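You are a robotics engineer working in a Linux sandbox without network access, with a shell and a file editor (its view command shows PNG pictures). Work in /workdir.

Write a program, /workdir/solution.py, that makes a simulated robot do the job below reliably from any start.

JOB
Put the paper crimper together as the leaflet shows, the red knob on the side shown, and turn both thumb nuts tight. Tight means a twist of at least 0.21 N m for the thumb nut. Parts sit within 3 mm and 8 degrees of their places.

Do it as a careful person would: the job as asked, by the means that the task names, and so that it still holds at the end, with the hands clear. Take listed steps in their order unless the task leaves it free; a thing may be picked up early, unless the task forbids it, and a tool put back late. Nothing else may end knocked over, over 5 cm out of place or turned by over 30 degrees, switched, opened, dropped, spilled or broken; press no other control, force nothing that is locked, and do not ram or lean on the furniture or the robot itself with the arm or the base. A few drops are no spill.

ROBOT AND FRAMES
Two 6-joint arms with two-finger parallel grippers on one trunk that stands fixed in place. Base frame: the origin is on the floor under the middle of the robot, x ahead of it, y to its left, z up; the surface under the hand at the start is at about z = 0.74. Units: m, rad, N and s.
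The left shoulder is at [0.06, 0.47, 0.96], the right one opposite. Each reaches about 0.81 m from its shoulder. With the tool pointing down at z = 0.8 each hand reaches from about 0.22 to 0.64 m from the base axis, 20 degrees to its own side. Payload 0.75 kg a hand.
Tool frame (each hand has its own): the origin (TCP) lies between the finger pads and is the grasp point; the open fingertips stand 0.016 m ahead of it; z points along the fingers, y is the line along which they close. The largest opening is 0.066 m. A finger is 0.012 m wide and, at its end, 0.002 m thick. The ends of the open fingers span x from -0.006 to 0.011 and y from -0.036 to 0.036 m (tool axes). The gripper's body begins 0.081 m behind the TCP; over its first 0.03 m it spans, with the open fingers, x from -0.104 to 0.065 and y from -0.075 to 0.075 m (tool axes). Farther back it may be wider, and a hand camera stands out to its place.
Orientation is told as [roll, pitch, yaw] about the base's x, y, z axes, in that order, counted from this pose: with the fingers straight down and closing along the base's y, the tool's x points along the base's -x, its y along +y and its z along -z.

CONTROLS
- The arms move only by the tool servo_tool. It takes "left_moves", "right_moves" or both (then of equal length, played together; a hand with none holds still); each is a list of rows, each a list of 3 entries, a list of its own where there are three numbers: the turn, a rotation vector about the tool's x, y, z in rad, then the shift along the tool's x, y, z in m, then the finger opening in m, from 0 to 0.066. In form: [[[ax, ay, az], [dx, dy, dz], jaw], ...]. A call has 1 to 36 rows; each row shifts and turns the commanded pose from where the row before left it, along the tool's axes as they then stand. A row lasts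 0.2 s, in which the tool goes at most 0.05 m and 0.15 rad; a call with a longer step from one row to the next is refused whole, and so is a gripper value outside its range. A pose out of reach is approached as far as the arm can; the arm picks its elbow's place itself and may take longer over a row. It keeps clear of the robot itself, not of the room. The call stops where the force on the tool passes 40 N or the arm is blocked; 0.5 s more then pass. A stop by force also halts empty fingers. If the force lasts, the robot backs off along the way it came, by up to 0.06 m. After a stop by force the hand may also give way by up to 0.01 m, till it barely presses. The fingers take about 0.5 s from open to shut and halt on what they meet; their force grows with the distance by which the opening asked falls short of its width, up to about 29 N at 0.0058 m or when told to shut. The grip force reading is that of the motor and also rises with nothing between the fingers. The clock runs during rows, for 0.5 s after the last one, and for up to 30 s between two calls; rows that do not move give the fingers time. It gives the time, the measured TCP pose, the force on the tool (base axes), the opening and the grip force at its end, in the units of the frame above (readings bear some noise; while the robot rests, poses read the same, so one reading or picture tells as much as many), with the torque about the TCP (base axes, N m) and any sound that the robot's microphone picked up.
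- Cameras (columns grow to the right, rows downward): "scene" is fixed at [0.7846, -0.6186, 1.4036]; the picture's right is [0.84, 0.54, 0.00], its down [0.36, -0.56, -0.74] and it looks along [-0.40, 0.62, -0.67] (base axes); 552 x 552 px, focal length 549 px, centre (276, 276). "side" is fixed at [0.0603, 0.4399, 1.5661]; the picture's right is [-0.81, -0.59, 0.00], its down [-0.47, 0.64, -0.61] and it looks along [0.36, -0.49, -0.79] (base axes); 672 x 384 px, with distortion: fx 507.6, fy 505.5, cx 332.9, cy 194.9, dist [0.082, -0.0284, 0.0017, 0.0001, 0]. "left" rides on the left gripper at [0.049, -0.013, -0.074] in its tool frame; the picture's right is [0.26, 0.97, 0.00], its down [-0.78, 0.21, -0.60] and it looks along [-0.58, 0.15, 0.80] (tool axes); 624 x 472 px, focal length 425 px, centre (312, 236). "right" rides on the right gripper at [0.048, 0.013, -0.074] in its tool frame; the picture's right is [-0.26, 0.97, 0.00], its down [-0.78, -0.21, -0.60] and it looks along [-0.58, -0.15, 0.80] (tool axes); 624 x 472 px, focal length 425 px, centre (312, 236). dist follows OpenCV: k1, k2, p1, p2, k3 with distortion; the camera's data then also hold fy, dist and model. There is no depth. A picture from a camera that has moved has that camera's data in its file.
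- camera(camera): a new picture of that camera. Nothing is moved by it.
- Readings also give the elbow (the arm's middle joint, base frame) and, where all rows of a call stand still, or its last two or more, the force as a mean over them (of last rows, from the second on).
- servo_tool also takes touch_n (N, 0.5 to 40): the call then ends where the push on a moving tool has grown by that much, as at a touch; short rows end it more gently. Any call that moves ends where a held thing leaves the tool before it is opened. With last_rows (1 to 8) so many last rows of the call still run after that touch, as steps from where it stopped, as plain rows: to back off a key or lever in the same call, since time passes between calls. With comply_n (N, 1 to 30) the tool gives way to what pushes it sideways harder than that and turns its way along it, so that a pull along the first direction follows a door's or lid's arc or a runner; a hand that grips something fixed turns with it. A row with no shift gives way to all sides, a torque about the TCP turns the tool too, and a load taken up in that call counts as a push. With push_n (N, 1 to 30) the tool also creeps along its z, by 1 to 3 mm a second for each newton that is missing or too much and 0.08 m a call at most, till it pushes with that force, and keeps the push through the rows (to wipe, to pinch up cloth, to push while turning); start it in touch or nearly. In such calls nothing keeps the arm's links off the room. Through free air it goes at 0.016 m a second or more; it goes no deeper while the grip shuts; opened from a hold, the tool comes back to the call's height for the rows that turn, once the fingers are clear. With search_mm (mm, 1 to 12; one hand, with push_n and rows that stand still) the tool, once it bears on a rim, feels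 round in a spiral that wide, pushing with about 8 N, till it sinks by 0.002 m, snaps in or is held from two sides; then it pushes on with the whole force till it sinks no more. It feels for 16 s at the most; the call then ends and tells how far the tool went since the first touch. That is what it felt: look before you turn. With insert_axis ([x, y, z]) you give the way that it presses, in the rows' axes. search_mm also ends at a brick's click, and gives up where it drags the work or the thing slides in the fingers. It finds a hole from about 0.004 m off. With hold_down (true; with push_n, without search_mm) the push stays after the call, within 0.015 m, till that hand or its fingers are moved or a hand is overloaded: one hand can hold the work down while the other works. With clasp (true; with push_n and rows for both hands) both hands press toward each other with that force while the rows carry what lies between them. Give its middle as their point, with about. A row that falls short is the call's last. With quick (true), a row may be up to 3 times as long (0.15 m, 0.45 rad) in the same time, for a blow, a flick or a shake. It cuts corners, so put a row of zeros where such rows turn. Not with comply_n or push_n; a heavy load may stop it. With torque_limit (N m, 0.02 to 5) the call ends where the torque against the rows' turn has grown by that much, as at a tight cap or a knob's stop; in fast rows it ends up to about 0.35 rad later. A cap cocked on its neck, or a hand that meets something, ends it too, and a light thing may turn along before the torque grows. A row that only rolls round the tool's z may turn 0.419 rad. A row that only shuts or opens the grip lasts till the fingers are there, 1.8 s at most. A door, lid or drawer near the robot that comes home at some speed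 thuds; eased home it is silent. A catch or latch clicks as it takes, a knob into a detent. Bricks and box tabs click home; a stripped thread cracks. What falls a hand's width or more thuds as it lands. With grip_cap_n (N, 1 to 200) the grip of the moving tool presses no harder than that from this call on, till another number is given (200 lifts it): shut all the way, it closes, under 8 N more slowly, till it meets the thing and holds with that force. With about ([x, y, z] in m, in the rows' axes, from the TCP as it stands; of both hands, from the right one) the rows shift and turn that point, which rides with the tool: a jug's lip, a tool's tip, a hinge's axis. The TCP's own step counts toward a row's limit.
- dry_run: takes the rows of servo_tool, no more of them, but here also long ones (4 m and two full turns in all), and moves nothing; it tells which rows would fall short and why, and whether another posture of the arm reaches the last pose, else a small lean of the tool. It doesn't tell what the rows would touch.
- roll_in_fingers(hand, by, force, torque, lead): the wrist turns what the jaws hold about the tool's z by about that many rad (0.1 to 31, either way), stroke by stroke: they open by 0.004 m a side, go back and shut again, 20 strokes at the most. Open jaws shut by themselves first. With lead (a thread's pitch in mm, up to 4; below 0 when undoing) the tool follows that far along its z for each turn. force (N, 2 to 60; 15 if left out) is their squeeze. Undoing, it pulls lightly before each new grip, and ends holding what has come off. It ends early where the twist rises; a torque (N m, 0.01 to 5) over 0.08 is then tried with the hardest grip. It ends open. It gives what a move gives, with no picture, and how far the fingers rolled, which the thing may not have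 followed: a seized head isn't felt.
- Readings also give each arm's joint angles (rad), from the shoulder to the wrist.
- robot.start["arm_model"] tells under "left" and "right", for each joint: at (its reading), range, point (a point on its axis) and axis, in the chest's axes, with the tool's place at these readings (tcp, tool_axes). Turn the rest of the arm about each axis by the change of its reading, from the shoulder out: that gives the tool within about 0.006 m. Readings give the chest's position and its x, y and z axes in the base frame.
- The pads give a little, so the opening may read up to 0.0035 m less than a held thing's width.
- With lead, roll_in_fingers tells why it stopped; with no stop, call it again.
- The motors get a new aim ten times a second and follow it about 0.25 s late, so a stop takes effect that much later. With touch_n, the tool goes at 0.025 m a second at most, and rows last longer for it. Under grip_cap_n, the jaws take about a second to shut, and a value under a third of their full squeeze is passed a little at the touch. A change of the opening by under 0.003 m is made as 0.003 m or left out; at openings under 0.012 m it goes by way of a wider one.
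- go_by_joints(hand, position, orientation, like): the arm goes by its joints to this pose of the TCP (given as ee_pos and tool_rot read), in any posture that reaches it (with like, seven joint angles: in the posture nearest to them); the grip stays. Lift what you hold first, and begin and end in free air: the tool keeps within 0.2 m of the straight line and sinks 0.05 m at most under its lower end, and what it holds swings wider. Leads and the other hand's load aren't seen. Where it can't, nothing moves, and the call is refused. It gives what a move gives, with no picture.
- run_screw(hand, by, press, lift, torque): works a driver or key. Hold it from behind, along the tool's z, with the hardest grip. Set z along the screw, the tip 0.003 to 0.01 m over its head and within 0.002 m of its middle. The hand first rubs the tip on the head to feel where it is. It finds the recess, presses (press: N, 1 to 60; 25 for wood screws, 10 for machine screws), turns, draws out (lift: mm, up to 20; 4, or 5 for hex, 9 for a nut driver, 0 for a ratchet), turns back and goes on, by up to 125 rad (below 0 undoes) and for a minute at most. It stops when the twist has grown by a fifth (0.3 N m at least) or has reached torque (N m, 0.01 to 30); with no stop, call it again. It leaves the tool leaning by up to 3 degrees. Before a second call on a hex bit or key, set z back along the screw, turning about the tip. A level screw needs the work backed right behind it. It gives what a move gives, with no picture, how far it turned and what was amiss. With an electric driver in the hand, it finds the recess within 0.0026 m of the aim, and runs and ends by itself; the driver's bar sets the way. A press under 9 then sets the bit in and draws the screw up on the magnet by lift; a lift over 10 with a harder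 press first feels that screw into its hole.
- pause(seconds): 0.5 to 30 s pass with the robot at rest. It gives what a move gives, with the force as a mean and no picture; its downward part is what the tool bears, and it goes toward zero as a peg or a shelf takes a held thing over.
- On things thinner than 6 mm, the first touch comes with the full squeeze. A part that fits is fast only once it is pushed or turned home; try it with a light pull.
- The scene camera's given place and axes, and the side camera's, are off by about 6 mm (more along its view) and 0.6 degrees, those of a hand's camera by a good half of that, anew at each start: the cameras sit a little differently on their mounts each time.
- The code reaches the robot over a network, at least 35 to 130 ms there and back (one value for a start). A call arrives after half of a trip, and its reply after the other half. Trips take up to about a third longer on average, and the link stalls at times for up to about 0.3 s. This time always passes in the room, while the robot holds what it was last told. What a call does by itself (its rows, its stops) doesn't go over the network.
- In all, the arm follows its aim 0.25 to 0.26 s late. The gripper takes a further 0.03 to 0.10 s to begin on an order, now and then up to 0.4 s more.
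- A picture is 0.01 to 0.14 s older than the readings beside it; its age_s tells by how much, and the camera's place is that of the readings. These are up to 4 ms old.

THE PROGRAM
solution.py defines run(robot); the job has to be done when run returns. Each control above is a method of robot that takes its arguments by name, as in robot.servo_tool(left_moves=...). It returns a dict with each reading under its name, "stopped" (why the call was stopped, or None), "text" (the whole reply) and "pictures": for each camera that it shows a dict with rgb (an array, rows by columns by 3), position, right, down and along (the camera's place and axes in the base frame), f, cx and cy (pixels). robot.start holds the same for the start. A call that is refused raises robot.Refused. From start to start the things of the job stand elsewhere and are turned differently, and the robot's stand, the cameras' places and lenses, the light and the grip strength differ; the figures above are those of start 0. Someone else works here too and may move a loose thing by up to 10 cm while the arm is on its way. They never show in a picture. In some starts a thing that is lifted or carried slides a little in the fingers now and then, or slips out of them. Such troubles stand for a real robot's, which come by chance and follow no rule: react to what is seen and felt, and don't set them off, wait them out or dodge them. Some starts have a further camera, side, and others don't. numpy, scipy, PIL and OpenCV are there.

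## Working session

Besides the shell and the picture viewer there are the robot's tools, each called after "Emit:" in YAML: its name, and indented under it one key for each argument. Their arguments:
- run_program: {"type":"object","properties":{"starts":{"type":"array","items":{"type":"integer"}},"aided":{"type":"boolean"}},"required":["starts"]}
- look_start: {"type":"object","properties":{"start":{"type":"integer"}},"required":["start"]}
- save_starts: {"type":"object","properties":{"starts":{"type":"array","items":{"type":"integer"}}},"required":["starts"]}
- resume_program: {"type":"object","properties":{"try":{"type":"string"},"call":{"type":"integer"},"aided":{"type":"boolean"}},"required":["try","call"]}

Start 0 reads:
time_s: 0.0
left_ee_pos: [0.3706, 0.1939, 1.0043]
left_tool_rot: [0.009, 0.009, 0.0]
left_wrist_force: [-0.9, 0.1, -0.5]
left_wrist_torque: [0.01, -0.04, 0.0]
left_opening: 0.0661
left_grasp_force: 0.0
left_joint angles: [0.726, 0.209, 0.0, 1.485, 0.0, 1.461, 0.726]
left_elbow: [0.15, 0.39, 1.241]
right_ee_pos: [0.3234, -0.1445, 1.0485]
right_tool_rot: [-0.011, 0.007, 0.002]
right_wrist_force: [-0.4, -1.1, 0.7]
right_wrist_torque: [0.0, 0.0, 0.0]
right_opening: 0.0661
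right_grasp_force: 0.1
right_joint angles: [0.89, 0.213, 0.0, 1.333, 0.0, 1.609, 0.888]
right_elbow: [0.1359, -0.3759, 1.241]
chest position: [-0.0001, 0.0001, 0.96]
chest axes: [[1.0, 0.0, 0.0], [0.0, 1.0, 0.0], [0.0, 0.0, 1.0]]
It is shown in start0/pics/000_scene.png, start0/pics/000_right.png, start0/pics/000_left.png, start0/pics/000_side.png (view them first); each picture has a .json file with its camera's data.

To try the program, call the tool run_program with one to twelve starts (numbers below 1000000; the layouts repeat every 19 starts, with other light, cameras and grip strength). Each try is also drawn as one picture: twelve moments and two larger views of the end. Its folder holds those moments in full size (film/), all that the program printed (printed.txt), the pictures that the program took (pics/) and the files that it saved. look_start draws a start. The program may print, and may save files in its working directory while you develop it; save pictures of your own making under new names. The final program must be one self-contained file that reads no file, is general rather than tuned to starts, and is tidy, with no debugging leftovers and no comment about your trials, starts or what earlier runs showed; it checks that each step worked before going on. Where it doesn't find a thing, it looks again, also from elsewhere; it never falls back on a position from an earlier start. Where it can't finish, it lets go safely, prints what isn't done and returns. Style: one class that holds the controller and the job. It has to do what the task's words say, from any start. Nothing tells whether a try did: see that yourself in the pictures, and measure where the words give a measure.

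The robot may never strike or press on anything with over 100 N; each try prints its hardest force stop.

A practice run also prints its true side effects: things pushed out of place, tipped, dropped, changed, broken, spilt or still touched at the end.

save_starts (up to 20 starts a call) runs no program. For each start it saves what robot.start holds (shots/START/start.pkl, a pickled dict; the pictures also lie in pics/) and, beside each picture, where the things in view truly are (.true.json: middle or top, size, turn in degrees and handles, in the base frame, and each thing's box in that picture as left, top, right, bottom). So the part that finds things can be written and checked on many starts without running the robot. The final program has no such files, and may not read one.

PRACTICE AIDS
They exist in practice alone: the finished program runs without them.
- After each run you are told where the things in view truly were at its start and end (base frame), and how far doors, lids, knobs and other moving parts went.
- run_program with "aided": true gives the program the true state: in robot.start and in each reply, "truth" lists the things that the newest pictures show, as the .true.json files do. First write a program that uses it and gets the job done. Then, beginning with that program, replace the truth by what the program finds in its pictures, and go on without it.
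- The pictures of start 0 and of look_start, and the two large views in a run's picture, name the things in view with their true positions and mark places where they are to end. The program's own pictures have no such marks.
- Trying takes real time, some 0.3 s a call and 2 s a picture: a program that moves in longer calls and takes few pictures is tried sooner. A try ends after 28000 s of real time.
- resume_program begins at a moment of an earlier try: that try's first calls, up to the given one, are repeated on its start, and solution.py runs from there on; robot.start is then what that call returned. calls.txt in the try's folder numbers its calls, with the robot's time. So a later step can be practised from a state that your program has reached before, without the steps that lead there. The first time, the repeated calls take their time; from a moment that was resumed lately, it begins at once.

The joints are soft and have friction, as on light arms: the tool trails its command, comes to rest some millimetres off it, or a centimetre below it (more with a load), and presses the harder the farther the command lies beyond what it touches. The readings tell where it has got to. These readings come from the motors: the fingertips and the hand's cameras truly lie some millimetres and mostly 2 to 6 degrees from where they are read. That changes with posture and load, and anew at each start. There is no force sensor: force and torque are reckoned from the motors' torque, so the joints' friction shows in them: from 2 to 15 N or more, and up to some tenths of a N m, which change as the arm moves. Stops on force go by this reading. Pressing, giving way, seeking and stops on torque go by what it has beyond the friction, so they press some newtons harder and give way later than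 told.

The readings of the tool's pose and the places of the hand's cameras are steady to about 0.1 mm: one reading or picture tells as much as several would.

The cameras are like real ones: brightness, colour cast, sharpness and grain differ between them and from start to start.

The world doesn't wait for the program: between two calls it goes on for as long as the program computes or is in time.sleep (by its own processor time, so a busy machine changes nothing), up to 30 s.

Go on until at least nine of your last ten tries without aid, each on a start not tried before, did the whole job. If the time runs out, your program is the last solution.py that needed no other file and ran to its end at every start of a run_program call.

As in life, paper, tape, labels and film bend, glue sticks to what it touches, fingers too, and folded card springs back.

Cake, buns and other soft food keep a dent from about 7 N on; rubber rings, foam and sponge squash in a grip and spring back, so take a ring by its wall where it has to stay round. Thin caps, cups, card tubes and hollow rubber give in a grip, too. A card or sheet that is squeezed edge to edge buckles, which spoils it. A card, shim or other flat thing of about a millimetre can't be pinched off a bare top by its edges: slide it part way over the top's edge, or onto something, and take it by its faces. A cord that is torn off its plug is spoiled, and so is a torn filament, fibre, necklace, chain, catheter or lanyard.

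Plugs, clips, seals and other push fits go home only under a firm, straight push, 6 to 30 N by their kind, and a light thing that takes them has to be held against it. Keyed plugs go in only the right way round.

```bash
cd /workdir; ls -laR . | head -60; for f in start0/pics/*.json; do echo $f; cat $f; echo; done; nproc; free -g; python3 -c "import cv2, scipy, numpy; print(cv2.__version__, scipy.__version__, numpy.__version__)"; python3 --version
```

```text
.:
total 16
drwxr-xr-x  4 agent agent 4096 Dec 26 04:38 .
drwxr-xr-x 22 root  root  4096 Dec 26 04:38 ..
drwxr-xr-x  2 agent agent 4096 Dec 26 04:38 pics
drwxr-xr-x  3 agent agent 4096 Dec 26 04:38 start0

./pics:
total 8
drwxr-xr-x 2 agent agent 4096 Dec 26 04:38 .
drwxr-xr-x 4 agent agent 4096 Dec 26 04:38 ..

./start0:
total 12
drwxr-xr-x 3 agent agent 4096 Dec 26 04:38 .
drwxr-xr-x 4 agent agent 4096 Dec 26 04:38 ..
drwxr-xr-x 2 agent agent 4096 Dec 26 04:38 pics

./start0/pics:
total 1596
drwxr-xr-x 2 agent agent   4096 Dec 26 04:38 .
drwxr-xr-x 3 agent agent   4096 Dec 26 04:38 ..
-rw-r--r-- 1 agent agent    196 Jan  1  1970 000_left.json
-rw-r--r-- 1 agent agent 363420 Jan  1  1970 000_left.png
-rw-r--r-- 1 agent agent    200 Jan  1  1970 000_right.json
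-rw-r--r-- 1 agent agent 440281 Jan  1  1970 000_right.png
-rw-r--r-- 1 agent agent    197 Jan  1  1970 000_scene.json
-rw-r--r-- 1 agent agent 447310 Jan  1  1970 000_scene.png
-rw-r--r-- 1 agent agent    276 Jan  1  1970 000_side.json
-rw-r--r-- 1 agent agent 352223 Jan  1  1970 000_side.png
start0/pics/000_left.json
{"position": [0.3226, 0.1793, 1.0788], "right": [-0.2535, 0.9672, 0.011], "down": [0.7812, 0.198, 0.5922], "along": [0.5706, 0.1587, -0.8058], "f": 425.0, "cx": 312.0, "cy": 236.0, "age_s": 0.046}
start0/pics/000_right.json
{"position": [0.275, -0.1302, 1.1236], "right": [0.2569, 0.9664, -0.0105], "down": [0.7796, -0.2008, 0.5933], "along": [0.5713, -0.1606, -0.8049], "f": 425.0, "cx": 312.0, "cy": 236.0, "age_s": 0.057}
start0/pics/000_scene.json
{"position": [0.7846, -0.6186, 1.4036], "right": [0.8413, 0.5405, 0.0], "down": [0.3623, -0.564, -0.7421], "along": [-0.4011, 0.6243, -0.6703], "f": 549.1, "cx": 276.0, "cy": 276.0, "age_s": 0.048}
start0/pics/000_side.json
{"position": [0.0603, 0.4399, 1.5661], "right": [-0.8083, -0.5888, 0.0], "down": [-0.4664, 0.6402, -0.6104], "along": [0.3594, -0.4934, -0.7921], "f": 507.6, "cx": 332.9, "cy": 194.9, "fy": 505.5, "dist": [0.082, -0.0284, 0.0017, 0.0001, 0], "model": "radial", "age_s": 0.041}
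2
               total        used        free      shared  buff/cache   available
Mem:               3           0           3           0           0           3
Swap:              0           0           0
4.12.0 1.16.1 2.3.5
Python 3.13.15
```

View /workdir/start0/pics/000_scene.png

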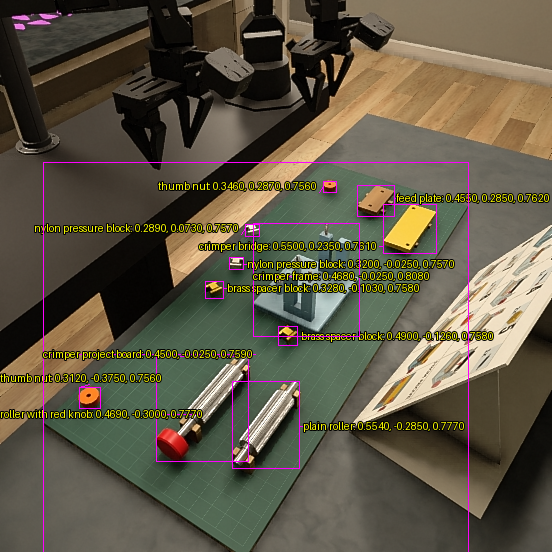

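View /workdir/start0/pics/000_right.png

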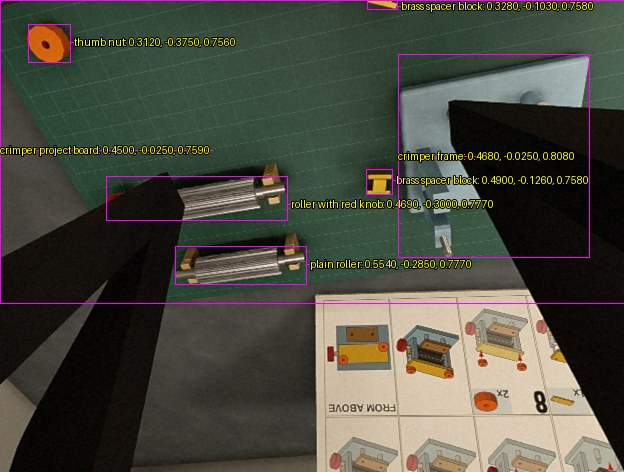

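View /workdir/start0/pics/000_left.png

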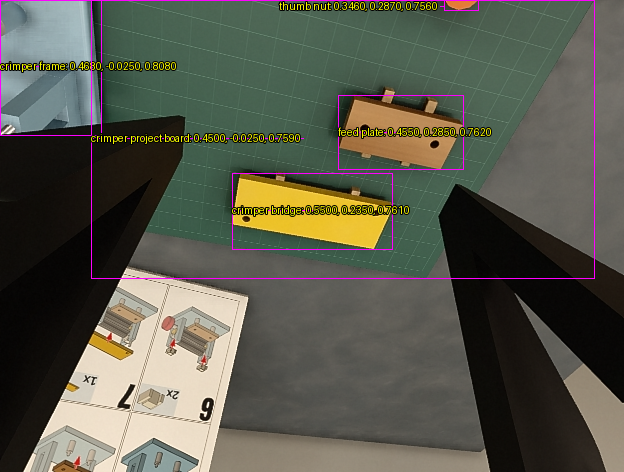

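View /workdir/start0/pics/000_side.png

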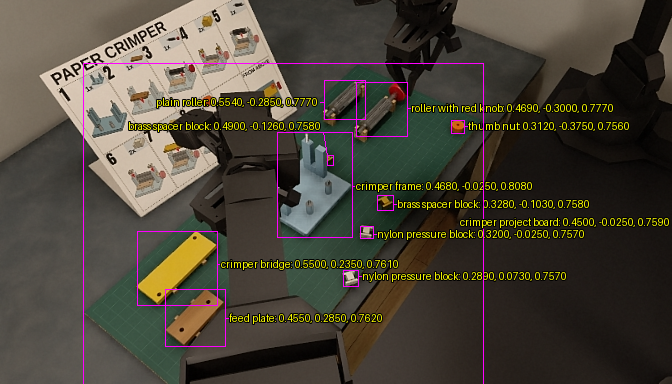

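Emit:
save_starts:
  starts: [0,1,2,3,4,5,6,7,8,9,10,11,12,13,14,15,16,17,18]

```text
shots/0: start.pkl, pics/000_scene.true.json, pics/000_right.true.json, pics/000_left.true.json, pics/000_side.true.json
shots/1: start.pkl, pics/000_scene.true.json, pics/000_right.true.json, pics/000_left.true.json, pics/000_side.true.json
shots/2: start.pkl, pics/000_scene.true.json, pics/000_right.true.json, pics/000_left.true.json, pics/000_side.true.json
shots/3: start.pkl, pics/000_scene.true.json, pics/000_right.true.json, pics/000_left.true.json, pics/000_side.true.json
shots/4: start.pkl, pics/000_scene.true.json, pics/000_right.true.json, pics/000_left.true.json, pics/000_side.true.json
shots/5: start.pkl, pics/000_scene.true.json, pics/000_right.true.json, pics/000_left.true.json, pics/000_side.true.json
shots/6: start.pkl, pics/000_scene.true.json, pics/000_right.true.json, pics/000_left.true.json, pics/000_side.true.json
shots/7: start.pkl, pics/000_scene.true.json, pics/000_right.true.json, pics/000_left.true.json, pics/000_side.true.json
shots/8: start.pkl, pics/000_scene.true.json, pics/000_right.true.json, pics/000_left.true.json, pics/000_side.true.json
shots/9: start.pkl, pics/000_scene.true.json, pics/000_right.true.json, pics/000_left.true.json, pics/000_side.true.json
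shots/10: start.pkl, pics/000_scene.true.json, pics/000_right.true.json, pics/000_left.true.json, pics/000_side.true.json
shots/11: start.pkl, pics/000_scene.true.json, pics/000_right.true.json, pics/000_left.true.json, pics/000_side.true.json
shots/12: start.pkl, pics/000_scene.true.json, pics/000_right.true.json, pics/000_left.true.json, pics/000_side.true.json
shots/13: start.pkl, pics/000_scene.true.json, pics/000_right.true.json, pics/000_left.true.json, pics/000_side.true.json
shots/14: start.pkl, pics/000_scene.true.json, pics/000_right.true.json, pics/000_left.true.json, pics/000_side.true.json
shots/15: start.pkl, pics/000_scene.true.json, pics/000_right.true.json, pics/000_left.true.json, pics/000_side.true.json
shots/16: start.pkl, pics/000_scene.true.json, pics/000_right.true.json, pics/000_left.true.json, pics/000_side.true.json
shots/17: start.pkl, pics/000_scene.true.json, pics/000_right.true.json, pics/000_left.true.json, pics/000_side.true.json
shots/18: start.pkl, pics/000_scene.true.json, pics/000_right.true.json, pics/000_left.true.json, pics/000_side.true.json
```

```bash
cd /workdir; ls shots/0 shots/0/pics; cat shots/0/pics/000_scene.true.json; echo; python3 -c "
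import pickle
d=pickle.load(open('shots/0/start.pkl','rb'))
for k,v in d.items():
    if k=='pictures':
        for c,p in v.items(): print(c,{a:(b.shape if hasattr(b,'shape') and b.size>10 else b) for a,b in p.items()})
    else: print(k,':',v)
"
```

```text
shots/0:
pics
start.pkl

shots/0/pics:
000_left.json
000_left.png
000_left.true.json
000_right.json
000_right.png
000_right.true.json
000_scene.json
000_scene.png
000_scene.true.json
000_side.json
000_side.png
000_side.true.json
{"time_s": 0.0, "things": [{"name": "roller with red knob", "centre": [0.469, -0.3, 0.777], "size": [0.174, 0.042, 0.042], "yaw": -90.0, "tilt": 7, "foot_top_z": [0.753, 0.8], "box": [156, 356, 248, 461]}, {"name": "plain roller", "centre": [0.554, -0.285, 0.777], "size": [0.144, 0.03, 0.03], "yaw": -90.0, "tilt": 7, "foot_top_z": [0.76, 0.794], "box": [232, 381, 299, 468]}, {"name": "brass spacer block", "centre": [0.328, -0.103, 0.758], "size": [0.021, 0.022, 0.019], "yaw": -23.0, "tilt": 0, "foot_top_z": [0.749, 0.768], "box": [205, 281, 223, 298]}, {"name": "nylon pressure block", "centre": [0.289, 0.073, 0.757], "size": [0.021, 0.022, 0.016], "yaw": 144.0, "tilt": 0, "foot_top_z": [0.749, 0.765], "box": [245, 224, 259, 236]}, {"name": "brass spacer block", "centre": [0.49, -0.126, 0.758], "size": [0.021, 0.022, 0.019], "yaw": -10.0, "tilt": 0, "foot_top_z": [0.749, 0.768], "box": [278, 326, 297, 345]}, {"name": "nylon pressure block", "centre": [0.32, -0.025, 0.757], "size": [0.021, 0.022, 0.016], "yaw": -65.0, "tilt": 0, "foot_top_z": [0.749, 0.765], "box": [229, 257, 243, 269]}, {"name": "crimper bridge", "centre": [0.55, 0.235, 0.761], "size": [0.14, 0.052, 0.009], "yaw": -90.0, "tilt": 0, "foot_top_z": [0.757, 0.766], "box": [383, 204, 436, 253]}, {"name": "feed plate", "centre": [0.455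, 0.285, 0.762], "size": [0.09, 0.042, 0.01], "yaw": -90.0, "tilt": 0, "foot_top_z": [0.757, 0.767], "box": [357, 185, 394, 216]}, {"name": "thumb nut", "centre": [0.346, 0.287, 0.756], "size": [0.028, 0.028, 0.015], "yaw": -79.0, "tilt": 0, "foot_top_z": [0.749, 0.764], "box": [323, 181, 336, 192]}, {"name": "thumb nut", "centre": [0.312, -0.375, 0.756], "size": [0.028, 0.028, 0.015], "yaw": 123.0, "tilt": 0, "foot_top_z": [0.749, 0.764], "box": [79, 387, 100, 408]}, {"name": "crimper frame", "centre": [0.468, -0.025, 0.808], "size": [0.15, 0.125, 0.118], "yaw": -90.0, "tilt": 0, "foot_top_z": [0.749, 0.867], "box": [253, 223, 359, 336]}, {"name": "crimper project board", "centre": [0.45, -0.025, 0.759], "size": [0.82, 0.34, 0.039], "yaw": -90.0, "tilt": 0, "foot_top_z": [0.74, 0.779], "box": [43, 162, 468, 552]}]}
stopped : None
text : time_s: 0.0
left_ee_pos: [0.3706, 0.1939, 1.0043]
left_tool_rot: [0.009, 0.009, 0.0]
left_wrist_force: [-0.9, 0.1, -0.5]
left_wrist_torque: [0.01, -0.04, 0.0]
left_opening: 0.0661
left_grasp_force: 0.0
left_joint angles: [0.726, 0.209, 0.0, 1.485, 0.0, 1.461, 0.726]
left_elbow: [0.15, 0.39, 1.241]
right_ee_pos: [0.3234, -0.1445, 1.0485]
right_tool_rot: [-0.011, 0.007, 0.002]
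right_wrist_force: [-0.4, -1.1, 0.7]
right_wrist_torque: [0.0, 0.0, 0.0]
right_opening: 0.0661
right_grasp_force: 0.1
right_joint angles: [0.89, 0.213, 0.0, 1.333, 0.0, 1.609, 0.888]
right_elbow: [0.1359, -0.3759, 1.241]
chest position: [-0.0001, 0.0001, 0.96]
chest axes: [[1.0, 0.0, 0.0], [0.0, 1.0, 0.0], [0.0, 0.0, 1.0]]
time_s : 0.0
left_ee_pos : [0.3706, 0.1939, 1.0043]
left_tool_rot : [0.009, 0.009, 0.0]
left_wrist_force : [-0.9, 0.1, -0.5]
left_wrist_torque : [0.01, -0.04, 0.0]
left_opening : 0.0661
left_grasp_force : 0.0
left_joint angles : [0.726, 0.209, 0.0, 1.485, 0.0, 1.461, 0.726]
left_elbow : [0.15, 0.39, 1.241]
right_ee_pos : [0.3234, -0.1445, 1.0485]
right_tool_rot : [-0.011, 0.007, 0.002]
right_wrist_force : [-0.4, -1.1, 0.7]
right_wrist_torque : [0.0, 0.0, 0.0]
right_opening : 0.0661
right_grasp_force : 0.1
right_joint angles : [0.89, 0.213, 0.0, 1.333, 0.0, 1.609, 0.888]
right_elbow : [0.1359, -0.3759, 1.241]
chest position : [-0.0001, 0.0001, 0.96]
chest axes : [[1.0, 0.0, 0.0], [0.0, 1.0, 0.0], [0.0, 0.0, 1.0]]
scene {'position': array([ 0.7846, -0.6186,  1.4036]), 'right': array([0.8413, 0.5405, 0.    ]), 'down': array([ 0.3623, -0.564 , -0.7421]), 'along': array([-0.4011,  0.6243, -0.6703]), 'f': 549.1, 'cx': 276.0, 'cy': 276.0, 'age_s': 0.048, 'rgb': (552, 552, 3)}
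right {'position': array([ 0.275 , -0.1302,  1.1236]), 'right': array([ 0.2569,  0.9664, -0.0105]), 'down': array([ 0.7796, -0.2008,  0.5933]), 'along': array([ 0.5713, -0.1606, -0.8049]), 'f': 425.0, 'cx': 312.0, 'cy': 236.0, 'age_s': 0.057, 'rgb': (472, 624, 3)}
left {'position': array([0.3226, 0.1793, 1.0788]), 'right': array([-0.2535,  0.9672,  0.011 ]), 'down': array([0.7812, 0.198 , 0.5922]), 'along': array([ 0.5706,  0.1587, -0.8058]), 'f': 425.0, 'cx': 312.0, 'cy': 236.0, 'age_s': 0.046, 'rgb': (472, 624, 3)}
side {'position': array([0.0603, 0.4399, 1.5661]), 'right': array([-0.8083, -0.5888,  0.    ]), 'down': array([-0.4664,  0.6402, -0.6104]), 'along': array([ 0.3594, -0.4934, -0.7921]), 'f': 507.6, 'cx': 332.9, 'cy': 194.9, 'fy': 505.5, 'dist': array([ 0.082 , -0.0284,  0.0017,  0.0001,  0.    ]), 'model': 'radial', 'age_s': 0.041, 'rgb': (384, 672, 3)}
arm_model : {'left': {'at': [0.72658, 0.20857, 0.0, 1.48597, 0.00052, 1.46014, 0.72536], 'range': [[-3.05433, 3.05433], [-1.81514, 1.22173], [0.0, 0.0], [0.03491, 3.10669], [-3.05433, 3.05433], [-1.8326, 2.19911], [-3.05433, 3.05433]], 'point': [[0.06, 0.47, -0.048], [0.06, 0.47, 0.0], [0.06, 0.47, 0.0], [0.15, 0.39, 0.2812], [0.2983, 0.2582, 0.2565], [0.3725, 0.1923, 0.2441], [0.3714, 0.1931, 0.1394]], 'axis': [[0.0, 0.0, -1.0], [0.6643, 0.7475, 0.0], [0.0, 0.0, 0.0], [0.6643, 0.7475, 0.0], [-0.7418, 0.6592, 0.1235], [0.6642, 0.7475, -0.0006], [0.0102, -0.0083, 0.9999]], 'slides': [False, False, False, False, False, False, False], 'tcp': [0.3706, 0.1939, 0.0444], 'tool_axes': [[-1.0, 0.0003, 0.0094], [0.0004, 1.0, 0.0083], [-0.0094, 0.0083, -0.9999]]}, 'right': {'at': [0.89082, 0.21258, 0.0, 1.33291, 0.00035, 1.60919, 0.88872], 'range': [[-3.05433, 3.05433], [-1.81514, 1.22173], [0.0, 0.0], [0.03491, 3.10669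], [-3.05433, 3.05433], [-1.8326, 2.19911], [-3.05433, 3.05433]], 'point': [[0.06, -0.47, -0.0481], [0.06, -0.47, 0.0], [0.06, -0.47, 0.0], [0.1364, -0.3755, 0.2807], [0.2621, -0.22, 0.2858], [0.3249, -0.1423, 0.2883], [0.3241, -0.1433, 0.1836]], 'axis': [[0.0, 0.0, 1.0], [-0.7776, 0.6287, 0.0], [0.0, 0.0, 0.0], [-0.7776, 0.6287, 0.0], [0.6285, 0.7774, 0.0254], [-0.7776, 0.6287, 0.0004], [-0.0084, -0.0098, -0.9999]], 'slides': [False, False, False, False, False, False, False], 'tcp': [0.3233, -0.1443, 0.0886], 'tool_axes': [[-1.0, -0.0013, 0.0077], [-0.0014, 1.0, -0.0098], [-0.0076, -0.0098, -0.9999]]}}
```

```bash
cd /workdir; python3 -c "
import pickle, json, numpy as np
from PIL import Image
ims=[]
for s in range(19):
    d=pickle.load(open(f'shots/{s}/start.pkl','rb'))
    print('START',s, list(d['pictures'].keys()), [ (c,p['rgb'].shape,p['f'],np.round(p['position'],3).tolist()) for c,p in d['pictures'].items()])
    print('  L',d['left_ee_pos'],d['left_tool_rot'],'R',d['right_ee_pos'],d['right_tool_rot'], d['chest position'], d['chest axes'])
    t=json.load(open(f'shots/{s}/pics/000_scene.true.json'))
    for th in t['things']: print('    ',th['name'],th['centre'],th['size'],th['yaw'],th['tilt'],th['foot_top_z'])
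" > /tmp/all.txt; head -120 /tmp/all.txt
```

```text
START 0 ['scene', 'right', 'left', 'side'] [('scene', (552, 552, 3), 549.1, [0.785, -0.619, 1.404]), ('right', (472, 624, 3), 425.0, [0.275, -0.13, 1.124]), ('left', (472, 624, 3), 425.0, [0.323, 0.179, 1.079]), ('side', (384, 672, 3), 507.6, [0.06, 0.44, 1.566])]
  L [0.3706, 0.1939, 1.0043] [0.009, 0.009, 0.0] R [0.3234, -0.1445, 1.0485] [-0.011, 0.007, 0.002] [-0.0001, 0.0001, 0.96] [[1.0, 0.0, 0.0], [0.0, 1.0, 0.0], [0.0, 0.0, 1.0]]
     roller with red knob [0.469, -0.3, 0.777] [0.174, 0.042, 0.042] -90.0 7 [0.753, 0.8]
     plain roller [0.554, -0.285, 0.777] [0.144, 0.03, 0.03] -90.0 7 [0.76, 0.794]
     brass spacer block [0.328, -0.103, 0.758] [0.021, 0.022, 0.019] -23.0 0 [0.749, 0.768]
     nylon pressure block [0.289, 0.073, 0.757] [0.021, 0.022, 0.016] 144.0 0 [0.749, 0.765]
     brass spacer block [0.49, -0.126, 0.758] [0.021, 0.022, 0.019] -10.0 0 [0.749, 0.768]
     nylon pressure block [0.32, -0.025, 0.757] [0.021, 0.022, 0.016] -65.0 0 [0.749, 0.765]
     crimper bridge [0.55, 0.235, 0.761] [0.14, 0.052, 0.009] -90.0 0 [0.757, 0.766]
     feed plate [0.455, 0.285, 0.762] [0.09, 0.042, 0.01] -90.0 0 [0.757, 0.767]
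     thumb nut [0.346, 0.287, 0.756] [0.028, 0.028, 0.015] -79.0 0 [0.749, 0.764]
     thumb nut [0.312, -0.375, 0.756] [0.028, 0.028, 0.015] 123.0 0 [0.749, 0.764]
     crimper frame [0.468, -0.025, 0.808] [0.15, 0.125, 0.118] -90.0 0 [0.749, 0.867]
     crimper project board [0.45, -0.025, 0.759] [0.82, 0.34, 0.039] -90.0 0 [0.74, 0.779]
START 1 ['scene', 'right', 'left', 'side'] [('scene', (552, 552, 3), 562.9, [0.976, 0.285, 1.594]), ('right', (472, 624, 3), 425.0, [0.274, -0.134, 1.135]), ('left', (472, 624, 3), 425.0, [0.212, 0.112, 1.159]), ('side', (384, 672, 3), 365.9, [0.344, -0.618, 1.594])]
  L [0.2612, 0.1266, 1.0848] [0.01, 0.005, -0.002] R [0.3219, -0.1478, 1.0599] [-0.005, 0.007, 0.002] [-0.0, 0.0002, 0.9599] [[1.0, 0.0, 0.0], [0.0, 1.0, 0.0], [0.0, 0.0, 1.0]]
     roller with red knob [0.472, -0.322, 0.767] [0.174, 0.042, 0.042] 153.0 3 [0.742, 0.792]
     plain roller [0.654, -0.285, 0.777] [0.144, 0.03, 0.03] -90.0 7 [0.76, 0.794]
     brass spacer block [0.387, -0.065, 0.758] [0.021, 0.022, 0.019] -99.0 0 [0.749, 0.768]
     nylon pressure block [0.4, -0.11, 0.757] [0.021, 0.022, 0.016] -36.0 0 [0.749, 0.765]
     brass spacer block [0.557, -0.132, 0.758] [0.021, 0.022, 0.019] 15.0 0 [0.749, 0.768]
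     nylon pressure block [0.495, 0.215, 0.757] [0.021, 0.022, 0.016] -131.0 0 [0.749, 0.765]
     crimper bridge [0.65, 0.235, 0.761] [0.14, 0.052, 0.009] -90.0 0 [0.757, 0.766]
     feed plate [0.555, 0.285, 0.762] [0.09, 0.042, 0.01] -90.0 0 [0.757, 0.767]
     thumb nut [0.398, 0.347, 0.756] [0.028, 0.028, 0.015] -178.0 0 [0.749, 0.764]
     thumb nut [0.459, -0.414, 0.756] [0.028, 0.028, 0.015] -117.0 0 [0.749, 0.764]
     crimper frame [0.568, -0.025, 0.808] [0.15, 0.125, 0.118] -90.0 0 [0.749, 0.867]
     crimper project board [0.55, -0.025, 0.759] [0.82, 0.34, 0.039] -90.0 0 [0.74, 0.779]
START 2 ['scene', 'right', 'left', 'side'] [('scene', (552, 552, 3), 758.3, [-0.084, 0.532, 1.911]), ('right', (472, 624, 3), 425.0, [0.347, -0.122, 1.049]), ('left', (472, 624, 3), 425.0, [0.28, 0.118, 1.093]), ('side', (384, 672, 3), 402.7, [0.764, -0.346, 1.63])]
  L [0.3286, 0.1322, 1.0189] [0.01, 0.009, 0.0] R [0.3951, -0.1357, 0.9745] [-0.009, 0.005, 0.002] [0.0, 0.0, 0.9601] [[1.0, 0.0004, 0.0], [-0.0004, 1.0, 0.0], [0.0, 0.0, 1.0]]
     roller with red knob [0.519, -0.25, 0.777] [0.174, 0.042, 0.042] -90.0 7 [0.753, 0.8]
     plain roller [0.604, -0.235, 0.777] [0.144, 0.03, 0.03] -90.0 7 [0.76, 0.794]
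     brass spacer block [0.363, -0.087, 0.758] [0.021, 0.022, 0.019] -152.0 0 [0.749, 0.768]
     nylon pressure block [0.388, 0.06, 0.757] [0.021, 0.022, 0.016] -161.0 0 [0.749, 0.765]
     brass spacer block [0.477, -0.132, 0.758] [0.021, 0.022, 0.019] -123.0 0 [0.749, 0.768]
     nylon pressure block [0.525, 0.254, 0.757] [0.021, 0.022, 0.016] -92.0 0 [0.749, 0.765]
     crimper bridge [0.6, 0.285, 0.761] [0.14, 0.052, 0.009] -90.0 0 [0.757, 0.766]
     feed plate [0.505, 0.335, 0.762] [0.09, 0.042, 0.01] -90.0 0 [0.757, 0.767]
     thumb nut [0.384, 0.328, 0.756] [0.028, 0.028, 0.015] -66.0 0 [0.749, 0.764]
     thumb nut [0.352, -0.326, 0.756] [0.028, 0.028, 0.015] -165.0 0 [0.749, 0.764]
     crimper frame [0.517, 0.025, 0.808] [0.15, 0.125, 0.118] -90.0 0 [0.749, 0.867]
     crimper project board [0.5, 0.025, 0.759] [0.82, 0.34, 0.039] -90.0 0 [0.74, 0.779]
START 3 ['scene', 'right', 'left', 'side'] [('scene', (552, 552, 3), 565.0, [-0.054, 0.369, 1.63]), ('right', (472, 624, 3), 425.0, [0.305, -0.009, 1.048]), ('left', (472, 624, 3), 425.0, [0.301, 0.348, 1.108]), ('side', (384, 672, 3), 410.7, [0.926, 0.165, 1.63])]
  L [0.3501, 0.3612, 1.0333] [0.002, 0.009, 0.0] R [0.353, -0.0227, 0.973] [-0.014, 0.007, 0.002] [0.0001, 0.0002, 0.96] [[1.0, 0.0004, 0.0], [-0.0004, 1.0, 0.0], [0.0, 0.0, 1.0]]
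     roller with red knob [0.469, -0.2, 0.777] [0.174, 0.042, 0.042] -90.0 7 [0.753, 0.8]
     plain roller [0.554, -0.185, 0.777] [0.144, 0.03, 0.03] -90.0 7 [0.76, 0.794]
     brass spacer block [0.291, 0.18, 0.758] [0.021, 0.022, 0.019] -27.0 0 [0.749, 0.768]
     nylon pressure block [0.321, 0.231, 0.757] [0.021, 0.022, 0.016] -64.0 0 [0.749, 0.765]
     brass spacer block [0.305, -0.019, 0.758] [0.021, 0.022, 0.019] 119.0 0 [0.749, 0.768]
     nylon pressure block [0.287, 0.092, 0.757] [0.021, 0.022, 0.016] -24.0 0 [0.749, 0.765]
     crimper bridge [0.55, 0.335, 0.761] [0.14, 0.052, 0.009] -90.0 0 [0.757, 0.766]
     feed plate [0.455, 0.385, 0.762] [0.09, 0.042, 0.01] -90.0 0 [0.757, 0.767]
     thumb nut [0.343, 0.441, 0.756] [0.028, 0.028, 0.015] -95.0 0 [0.749, 0.764]
     thumb nut [0.324, -0.31, 0.756] [0.028, 0.028, 0.015] -17.0 0 [0.749, 0.764]
     crimper frame [0.467, 0.075, 0.808] [0.15, 0.125, 0.118] -90.0 0 [0.749, 0.867]
     crimper project board [0.45, 0.075, 0.759] [0.82, 0.34, 0.039] -90.0 0 [0.74, 0.779]
START 4 ['scene', 'right', 'left', 'side'] [('scene', (552, 552, 3), 580.4, [0.772, -0.3, 1.594]), ('right', (472, 624, 3), 425.0, [0.303, -0.037, 1.092]), ('left', (472, 624, 3), 425.0, [0.305, 0.211, 1.114]), ('side', (384, 672, 3), 422.7, [0.333, 0.767, 1.421])]
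  L [0.3537, 0.2238, 1.0399] [0.009, 0.009, 0.0] R [0.3503, -0.0507, 1.0176] [-0.012, 0.009, 0.004] [0.0, -0.0002, 0.96] [[1.0, 0.0004, 0.0], [-0.0004, 1.0, 0.0], [0.0, 0.0, 1.0]]
     roller with red knob [0.469, -0.2, 0.777] [0.174, 0.042, 0.042] -90.0 7 [0.753, 0.8]
     plain roller [0.554, -0.185, 0.777] [0.144, 0.03, 0.03] -90.0 7 [0.76, 0.794]
     brass spacer block [0.268, -0.132, 0.751] [0.021, 0.022, 0.019] -32.0 29 [0.738, 0.765]
     nylon pressure block [0.267, 0.078, 0.75] [0.021, 0.022, 0.016] -52.0 30 [0.737, 0.762]
     brass spacer block [0.332, -0.009, 0.758] [0.021, 0.022, 0.019] -3.0 0 [0.749, 0.768]
     nylon pressure block [0.333, 0.223, 0.757] [0.021, 0.022, 0.016] 93.0 0 [0.749, 0.765]
     crimper bridge [0.55, 0.335, 0.761] [0.14, 0.052, 0.009] -90.0 0 [0.757, 0.766]
     feed plate [0.455, 0.385, 0.762] [0.09, 0.042, 0.01] -90.0 0 [0.757, 0.767]
     thumb nut [0.335, 0.401, 0.756] [0.028, 0.028, 0.015] 71.0 0 [0.749, 0.764]
     thumb nut [0.39, -0.286, 0.756] [0.028, 0.028, 0.015] -94.0 0 [0.749, 0.764]
     crimper frame [0.467, 0.075, 0.808] [0.15, 0.125, 0.118] -90.0 0 [0.749, 0.867]
     crimper project board [0.45, 0.075, 0.759] [0.82, 0.34, 0.039] -90.0 0 [0.74, 0.779]
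START 5 ['scene', 'right', 'left', 'side'] [('scene', (552, 552, 3), 554.9, [0.846, 0.518, 1.483]), ('right', (472, 624, 3), 425.0, [0.327, -0.172, 1.078]), ('left', (472, 624, 3), 425.0, [0.28, 0.122, 1.106]), ('side', (384, 672, 3), 513.1, [-0.016, 0.83, 1.706])]
  L [0.3276, 0.1348, 1.0317] [0.007, 0.005, 0.0] R [0.3752, -0.1849, 1.0028] [-0.009, 0.009, 0.002] [-0.0, -0.0, 0.9599] [[1.0, 0.0, 0.0], [0.0, 1.0, 0.0], [0.0, 0.0, 1.0]]
     roller with red knob [0.424, -0.347, 0.767] [0.174, 0.042, 0.042] 179.0 3 [0.742, 0.792]
     plain roller [0.604, -0.235, 0.777] [0.144, 0.03, 0.03] -90.0 7 [0.76, 0.794]
     brass spacer block [0.314, -0.255, 0.751] [0.021, 0.022, 0.019] -69.0 90 [0.74, 0.762]
     nylon pressure block [0.439, 0.239, 0.757] [0.021, 0.022, 0.016] -26.0 0 [0.749, 0.765]
     brass spacer block [0.48, -0.077, 0.758] [0.021, 0.022, 0.019] -23.0 0 [0.749, 0.768]
     nylon pressure block [0.383, -0.085, 0.757] [0.021, 0.022, 0.016] -83.0 0 [0.749, 0.765]
     crimper bridge [0.6, 0.285, 0.761] [0.14, 0.052, 0.009] -90.0 0 [0.757, 0.766]
     feed plate [0.505, 0.335, 0.762] [0.09, 0.042, 0.01] -90.0 0 [0.757, 0.767]
     thumb nut [0.35, 0.3, 0.756] [0.028, 0.028, 0.015] -39.0 0 [0.749, 0.764]
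     thumb nut [0.387, -0.252, 0.756] [0.028, 0.028, 0.015] -72.0 0 [0.749, 0.764]
     crimper frame [0.518, 0.025, 0.808] [0.15, 0.125, 0.118] -90.0 0 [0.749, 0.867]
     crimper project board [0.5, 0.025, 0.759] [0.82, 0.34, 0.039] -90.0 0 [0.74, 0.779]
START 6 ['scene', 'right', 'left', 'side'] [('scene', (552, 552, 3), 561.8, [0.583, 0.716, 1.378]), ('right', (472, 624, 3), 425.0, [0.356, -0.206, 1.094]), ('left', (472, 624, 3), 425.0, [0.288, 0.09, 1.047]), ('side', (384, 672, 3), 356.0, [0.298, 0.21, 1.772])]
  L [0.3381, 0.1036, 0.9736] [0.01, 0.01, -0.002] R [0.4038, -0.2193, 1.0191] [-0.007, 0.009, 0.0] [0.0002, -0.0001, 0.9599] [[1.0, 0.0, 0.0], [0.0, 1.0, 0.0], [0.0, 0.0, 1.0]]
     roller with red knob [0.519, -0.3, 0.777] [0.174, 0.042, 0.042] -90.0 7 [0.753, 0.8]
     plain roller [0.604, -0.285, 0.777] [0.144, 0.03, 0.03] -90.0 7 [0.76, 0.794]
     brass spacer block [0.332, -0.039, 0.758] [0.021, 0.022, 0.019] -100.0 0 [0.749, 0.768]
     nylon pressure block [0.334, -0.118, 0.757] [0.021, 0.022, 0.016] 180.0 0 [0.749, 0.765]
     brass spacer block [0.363, -0.282, 0.758] [0.021, 0.022, 0.019] -43.0 0 [0.749, 0.768]
     nylon pressure block [0.349, 0.13, 0.757] [0.021, 0.022, 0.016] -60.0 0 [0.749, 0.765]
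     crimper bridge [0.6, 0.235, 0.761] [0.14, 0.052, 0.009] -90.0 0 [0.757, 0.766]
     feed plate [0.505, 0.285, 0.762] [0.09, 0.042, 0.01] -90.0 0 [0.757, 0.767]
     thumb nut [0.353, 0.347, 0.756] [0.028, 0.028, 0.015] -125.0 0 [0.749, 0.764]
     thumb nut [0.385, -0.382, 0.756] [0.028, 0.028, 0.015] -8.0 0 [0.749, 0.764]
     crimper frame [0.518, -0.025, 0.808] [0.15, 0.125, 0.118] -90.0 0 [0.749, 0.867]
     crimper project board [0.5, -0.025, 0.759] [0.82, 0.34, 0.039] -90.0 0 [0.74, 0.779]
START 7 ['scene', 'right', 'left', 'side'] [('scene', (552, 552, 3), 733.5, [-0.036, -0.52, 1.904]), ('right', (472, 624, 3), 425.0, [0.297, -0.063, 1.07]), ('left', (472, 624, 3), 425.0, [0.308, 0.208, 1.14]), ('side', (384, 672, 3), 392.1, [0.972, -0.133, 1.627])]
  L [0.3552, 0.2221, 1.0656] [0.009, 0.009, 0.0] R [0.3457, -0.076, 0.9949] [-0.009, 0.009, 0.002] [-0.0002, 0.0001, 0.9602] [[1.0, 0.0, 0.0], [0.0, 1.0, 0.0], [0.0, 0.0, 1.0]]
     roller with red knob [0.412, -0.248, 0.767] [0.174, 0.042, 0.042] 1.0 5 [0.74, 0.793]
     plain roller [0.604, -0.185, 0.777] [0.144, 0.03, 0.03] -90.0 7 [0.76, 0.794]
     brass spacer block [0.428, 0.247, 0.758] [0.021, 0.022, 0.019] -73.0 0 [0.749, 0.768]
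     nylon pressure block [0.335, -0.041, 0.757] [0.021, 0.022, 0.016] 3.0 0 [0.749, 0.765]
     brass spacer block [0.458, -0.164, 0.758] [0.021, 0.022, 0.019] -111.0 0 [0.749, 0.768]
     nylon pressure block [0.312, 0.023, 0.75] [0.021, 0.022, 0.016] -10.0 90 [0.74, 0.761]
     crimper bridge [0.6, 0.335, 0.761] [0.14, 0.052, 0.009] -90.0 0 [0.757, 0.766]
     feed plate [0.505, 0.385, 0.762] [0.09, 0.042, 0.01] -90.0 0 [0.757, 0.767]
     thumb nut [0.388, 0.379, 0.756] [0.028, 0.028, 0.015] -101.0 0 [0.749, 0.764]
     thumb nut [0.414, -0.325, 0.756] [0.028, 0.028, 0.015] -144.0 0 [0.749, 0.764]
     crimper frame [0.518, 0.075, 0.808] [0.15, 0.125, 0.118] -90.0 0 [0.749, 0.867]
     crimper project board [0.5, 0.075, 0.759] [0.82, 0.34, 0.039] -90.0 0 [0.74, 0.779]
START 8 ['scene', 'right', 'left', 'side'] [('scene', (552, 552, 3), 758.3, [-0.041, 0.942, 1.575]), ('right', (472, 624, 3), 425.0, [0.239, -0.025, 1.134]), ('left', (472, 624, 3), 425.0, [0.274, 0.256, 1.169]), ('side', (384, 672, 3), 403.2, [0.647, 0.709, 1.39])]
  L [0.3211, 0.2685, 1.0952] [0.007, 0.005, -0.002] R [0.2873, -0.0385, 1.06] [-0.012, 0.007, 0.0] [-0.0, 0.0002, 0.96] [[1.0, 0.0, 0.0], [0.0, 1.0, 0.0], [0.0, 0.0, 1.0]]
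     roller with red knob [0.519, -0.25, 0.777] [0.174, 0.042, 0.042] -90.0 7 [0.753, 0.8]
     plain roller [0.604, -0.235, 0.777] [0.144, 0.03, 0.03] -90.0 7 [0.76, 0.794]
     brass spacer block [0.354, 0.15, 0.758] [0.021, 0.022, 0.019] -143.0 0 [0.749, 0.768]
     nylon pressure block [0.397, 0.278, 0.757] [0.021, 0.022, 0.016] -17.0 0 [0.749, 0.765]
     brass spacer block [0.35, -0.039, 0.758] [0.021, 0.022, 0.019] 88.0 0 [0.749, 0.768]
     nylon pressure block [0.321, 0.314, 0.751] [0.021, 0.022, 0.016] -87.0 44 [0.738, 0.765]
```

```bash
cd /workdir; mkdir -p v; python3 -c "
import pickle, json, numpy as np, cv2
from PIL import Image
for name,rng in (('a',range(0,9)),('b',range(9,18))):
  M=np.zeros((3*552,3*552,3),np.uint8)
  for i,s in enumerate(rng):
    d=pickle.load(open(f'shots/{s}/start.pkl','rb'))
    im=d['pictures']['scene']['rgb']
    im=cv2.resize(im,(552,552))
    M[(i//3)*552:(i//3+1)*552,(i%3)*552:(i%3+1)*552]=im
  Image.fromarray(M).save(f'v/scenes_{name}.png')
"
```

```text
(no output)
```

```bash
cd /workdir; python3 -c "
import pickle, json, numpy as np
for s in range(19):
    d=pickle.load(open(f'shots/{s}/start.pkl','rb'))
    t=json.load(open(f'shots/{s}/pics/000_scene.true.json'))
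    T=t['things']
    b=[x for x in T if 'board' in x['name']][0]
    c=np.array(b['centre'])
    print('S',s,'side' in d['pictures'],'board',b['centre'],b['yaw'],len(T), 'cam',np.round(d['pictures']['scene']['position'],2), int(d['pictures']['scene']['f']))
    out=''
    for th in T:
        if 'board' in th['name']: continue
        r=np.round((np.array(th['centre'])-[c[0],c[1],0])*1000).astype(int)
        nm=th['name'].replace('crimper ','')[:6]
        out+=f\" {nm}({r[0]},{r[1]},{r[2]}|{th['yaw']:.0f},{th['tilt']})\"
    print('   ',out)
"
```

```text
S 0 True board [0.45, -0.025, 0.759] -90.0 12 cam [ 0.78 -0.62  1.4 ] 549
     roller(19,-275,777|-90,7) plain (104,-260,777|-90,7) brass (-122,-78,758|-23,0) nylon (-161,98,757|144,0) brass (40,-101,758|-10,0) nylon (-130,0,757|-65,0) bridge(100,260,761|-90,0) feed p(5,310,762|-90,0) thumb (-104,312,756|-79,0) thumb (-138,-350,756|123,0) frame(18,0,808|-90,0)
S 1 True board [0.55, -0.025, 0.759] -90.0 12 cam [0.98 0.28 1.59] 562
     roller(-78,-297,767|153,3) plain (104,-260,777|-90,7) brass (-163,-40,758|-99,0) nylon (-150,-85,757|-36,0) brass (7,-107,758|15,0) nylon (-55,240,757|-131,0) bridge(100,260,761|-90,0) feed p(5,310,762|-90,0) thumb (-152,372,756|-178,0) thumb (-91,-389,756|-117,0) frame(18,0,808|-90,0)
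S 2 True board [0.5, 0.025, 0.759] -90.0 12 cam [-0.08  0.53  1.91] 758
     roller(19,-275,777|-90,7) plain (104,-260,777|-90,7) brass (-137,-112,758|-152,0) nylon (-112,35,757|-161,0) brass (-23,-157,758|-123,0) nylon (25,229,757|-92,0) bridge(100,260,761|-90,0) feed p(5,310,762|-90,0) thumb (-116,303,756|-66,0) thumb (-148,-351,756|-165,0) frame(17,0,808|-90,0)
S 3 True board [0.45, 0.075, 0.759] -90.0 12 cam [-0.05  0.37  1.63] 565
     roller(19,-275,777|-90,7) plain (104,-260,777|-90,7) brass (-159,105,758|-27,0) nylon (-129,156,757|-64,0) brass (-145,-94,758|119,0) nylon (-163,17,757|-24,0) bridge(100,260,761|-90,0) feed p(5,310,762|-90,0) thumb (-107,366,756|-95,0) thumb (-126,-385,756|-17,0) frame(17,0,808|-90,0)
S 4 True board [0.45, 0.075, 0.759] -90.0 12 cam [ 0.77 -0.3   1.59] 580
     roller(19,-275,777|-90,7) plain (104,-260,777|-90,7) brass (-182,-207,751|-32,29) nylon (-183,3,750|-52,30) brass (-118,-84,758|-3,0) nylon (-117,148,757|93,0) bridge(100,260,761|-90,0) feed p(5,310,762|-90,0) thumb (-115,326,756|71,0) thumb (-60,-361,756|-94,0) frame(17,0,808|-90,0)
S 5 True board [0.5, 0.025, 0.759] -90.0 12 cam [0.85 0.52 1.48] 554
     roller(-76,-372,767|179,3) plain (104,-260,777|-90,7) brass (-186,-280,751|-69,90) nylon (-61,214,757|-26,0) brass (-20,-102,758|-23,0) nylon (-117,-110,757|-83,0) bridge(100,260,761|-90,0) feed p(5,310,762|-90,0) thumb (-150,275,756|-39,0) thumb (-113,-277,756|-72,0) frame(18,0,808|-90,0)
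S 6 True board [0.5, -0.025, 0.759] -90.0 12 cam [0.58 0.72 1.38] 561
     roller(19,-275,777|-90,7) plain (104,-260,777|-90,7) brass (-168,-14,758|-100,0) nylon (-166,-93,757|180,0) brass (-137,-257,758|-43,0) nylon (-151,155,757|-60,0) bridge(100,260,761|-90,0) feed p(5,310,762|-90,0) thumb (-147,372,756|-125,0) thumb (-115,-357,756|-8,0) frame(18,0,808|-90,0)
S 7 True board [0.5, 0.075, 0.759] -90.0 12 cam [-0.04 -0.52  1.9 ] 733
     roller(-88,-323,767|1,5) plain (104,-260,777|-90,7) brass (-72,172,758|-73,0) nylon (-165,-116,757|3,0) brass (-42,-239,758|-111,0) nylon (-188,-52,750|-10,90) bridge(100,260,761|-90,0) feed p(5,310,762|-90,0) thumb (-112,304,756|-101,0) thumb (-86,-400,756|-144,0) frame(18,0,808|-90,0)
S 8 True board [0.5, 0.025, 0.759] -90.0 12 cam [-0.04  0.94  1.57] 758
     roller(19,-275,777|-90,7) plain (104,-260,777|-90,7) brass (-146,125,758|-143,0) nylon (-103,253,757|-17,0) brass (-150,-64,758|88,0) nylon (-179,289,751|-87,44) bridge(100,260,761|-90,0) feed p(5,310,762|-90,0) thumb (-131,354,756|0,0) thumb (-120,-363,756|-17,0) frame(18,0,808|-90,0)
S 9 True board [0.45, -0.025, 0.759] -90.0 13 cam [-0.32  0.78  1.55] 657
     roller(-18,-311,767|87,19) plain (104,-260,777|-90,7) brass (-188,-219,750|153,90) nylon (-181,58,750|-158,29) brass (28,-134,758|-116,0) nylon (-99,-63,757|80,0) bridge(100,260,761|-90,0) feed p(5,310,762|-90,0) thumb (-94,358,756|-47,0) thumb (45,-287,756|-174,0) frame(18,0,808|-90,0) leafle(315,111,873|-83,0)
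S 10 True board [0.55, -0.025, 0.759] -90.0 12 cam [ 0.34 -0.58  1.66] 528
     roller(19,-275,777|-90,7) plain (104,-260,777|-90,7) brass (-139,-118,758|61,0) nylon (-113,-74,757|-22,0) brass (-157,-271,758|-180,0) nylon (-121,-1,757|72,0) bridge(100,260,761|-90,0) feed p(5,310,762|-90,0) thumb (-144,361,756|68,0) thumb (-132,-358,756|-51,0) frame(18,0,808|-90,0)
S 11 True board [0.45, 0.025, 0.759] -90.0 13 cam [-0.23  0.75  1.74] 671
     roller(19,-275,777|-90,7) plain (104,-260,777|-90,7) brass (-144,-262,758|-177,0) nylon (-93,42,757|108,0) brass (-159,-145,758|154,0) nylon (-151,73,757|149,0) bridge(100,260,761|-90,0) feed p(5,310,762|-90,0) thumb (-144,377,756|130,0) thumb (-86,-360,756|86,0) frame(17,0,808|-90,0) leafle(322,106,873|-85,0)
S 12 True board [0.45, 0.075, 0.759] -90.0 12 cam [0.21 0.77 1.46] 609
     roller(86,-372,767|-2,3) plain (104,-260,777|-90,7) brass (-98,-31,758|-38,0) nylon (-57,239,757|134,0) brass (-138,-134,758|119,0) nylon (-80,55,757|-2,0) bridge(100,260,761|-90,0) feed p(5,310,762|-90,0) thumb (-153,269,756|138,0) thumb (-119,-317,756|29,0) frame(18,0,808|-90,0)
S 13 True board [0.5, 0.025, 0.759] -90.0 12 cam [ 0.7  -0.51  1.58] 587
     roller(19,-275,777|-90,7) plain (104,-260,777|-90,7) brass (-183,-21,751|-86,19) nylon (-41,-111,757|131,0) brass (-110,-161,758|119,0) nylon (-89,35,757|-98,0) bridge(100,260,761|-90,0) feed p(5,310,762|-90,0) thumb (-142,341,756|123,0) thumb (-106,-386,756|143,0) frame(18,0,808|-90,0)
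S 14 True board [0.5, 0.025, 0.759] -90.0 12 cam [ 0.89 -0.38  1.53] 506
     roller(19,-275,777|-90,7) plain (104,-260,777|-90,7) brass (-138,44,758|-134,0) nylon (-39,232,757|144,0) brass (-167,-256,758|36,0) nylon (-89,10,757|-45,0) bridge(100,260,761|-90,0) feed p(5,310,762|-90,0) thumb (-149,309,756|69,0) thumb (-70,-328,756|-95,0) frame(17,0,808|-90,0)
S 15 True board [0.45, -0.025, 0.759] -90.0 12 cam [0.51 0.95 1.69] 758
     roller(19,-275,777|-90,7) plain (104,-260,777|-90,7) brass (-80,72,758|152,0) nylon (-101,-3,757|-121,0) brass (-17,-136,758|-141,0) nylon (-42,335,757|178,0) bridge(100,260,761|-90,0) feed p(5,310,762|-90,0) thumb (-159,353,756|-149,0) thumb (-109,-283,756|-54,0) frame(18,0,808|-90,0)
S 16 True board [0.45, 0.075, 0.759] -90.0 13 cam [0.93 0.94 1.64] 758
     roller(19,-275,777|-90,7) plain (104,-260,777|-90,7) brass (-27,-110,758|136,0) nylon (-11,214,757|-12,0) brass (-117,-123,758|135,0) nylon (-93,-28,757|-154,0) bridge(100,260,761|-90,0) feed p(5,310,762|-90,0) thumb (-118,352,756|61,0) thumb (-138,-320,756|-18,0) frame(18,0,808|-90,0) leafle(310,-130,873|-86,0)
S 17 True board [0.5, 0.075, 0.759] -90.0 12 cam [0.72 0.64 1.59] 602
     roller(19,-275,777|-90,7) plain (104,-260,777|-90,7) brass (-186,-128,751|111,90) nylon (-189,-21,751|78,90) brass (-75,-48,758|58,0) nylon (-68,194,757|-54,0) bridge(100,260,761|-90,0) feed p(5,310,762|-90,0) thumb (-119,330,756|-107,0) thumb (-97,-335,756|20,0) frame(18,0,808|-90,0)
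S 18 True board [0.45, 0.075, 0.759] -90.0 12 cam [0.39 0.77 1.43] 488
     roller(-86,-292,767|-1,3) plain (104,-260,777|-90,7) brass (-183,53,751|-88,22) nylon (-78,215,757|82,0) brass (34,-181,758|-80,0) nylon (-145,172,757|-14,0) bridge(100,260,761|-90,0) feed p(5,310,762|-90,0) thumb (-107,348,756|-25,0) thumb (-88,-370,756|165,0) frame(17,0,808|-90,0)
```

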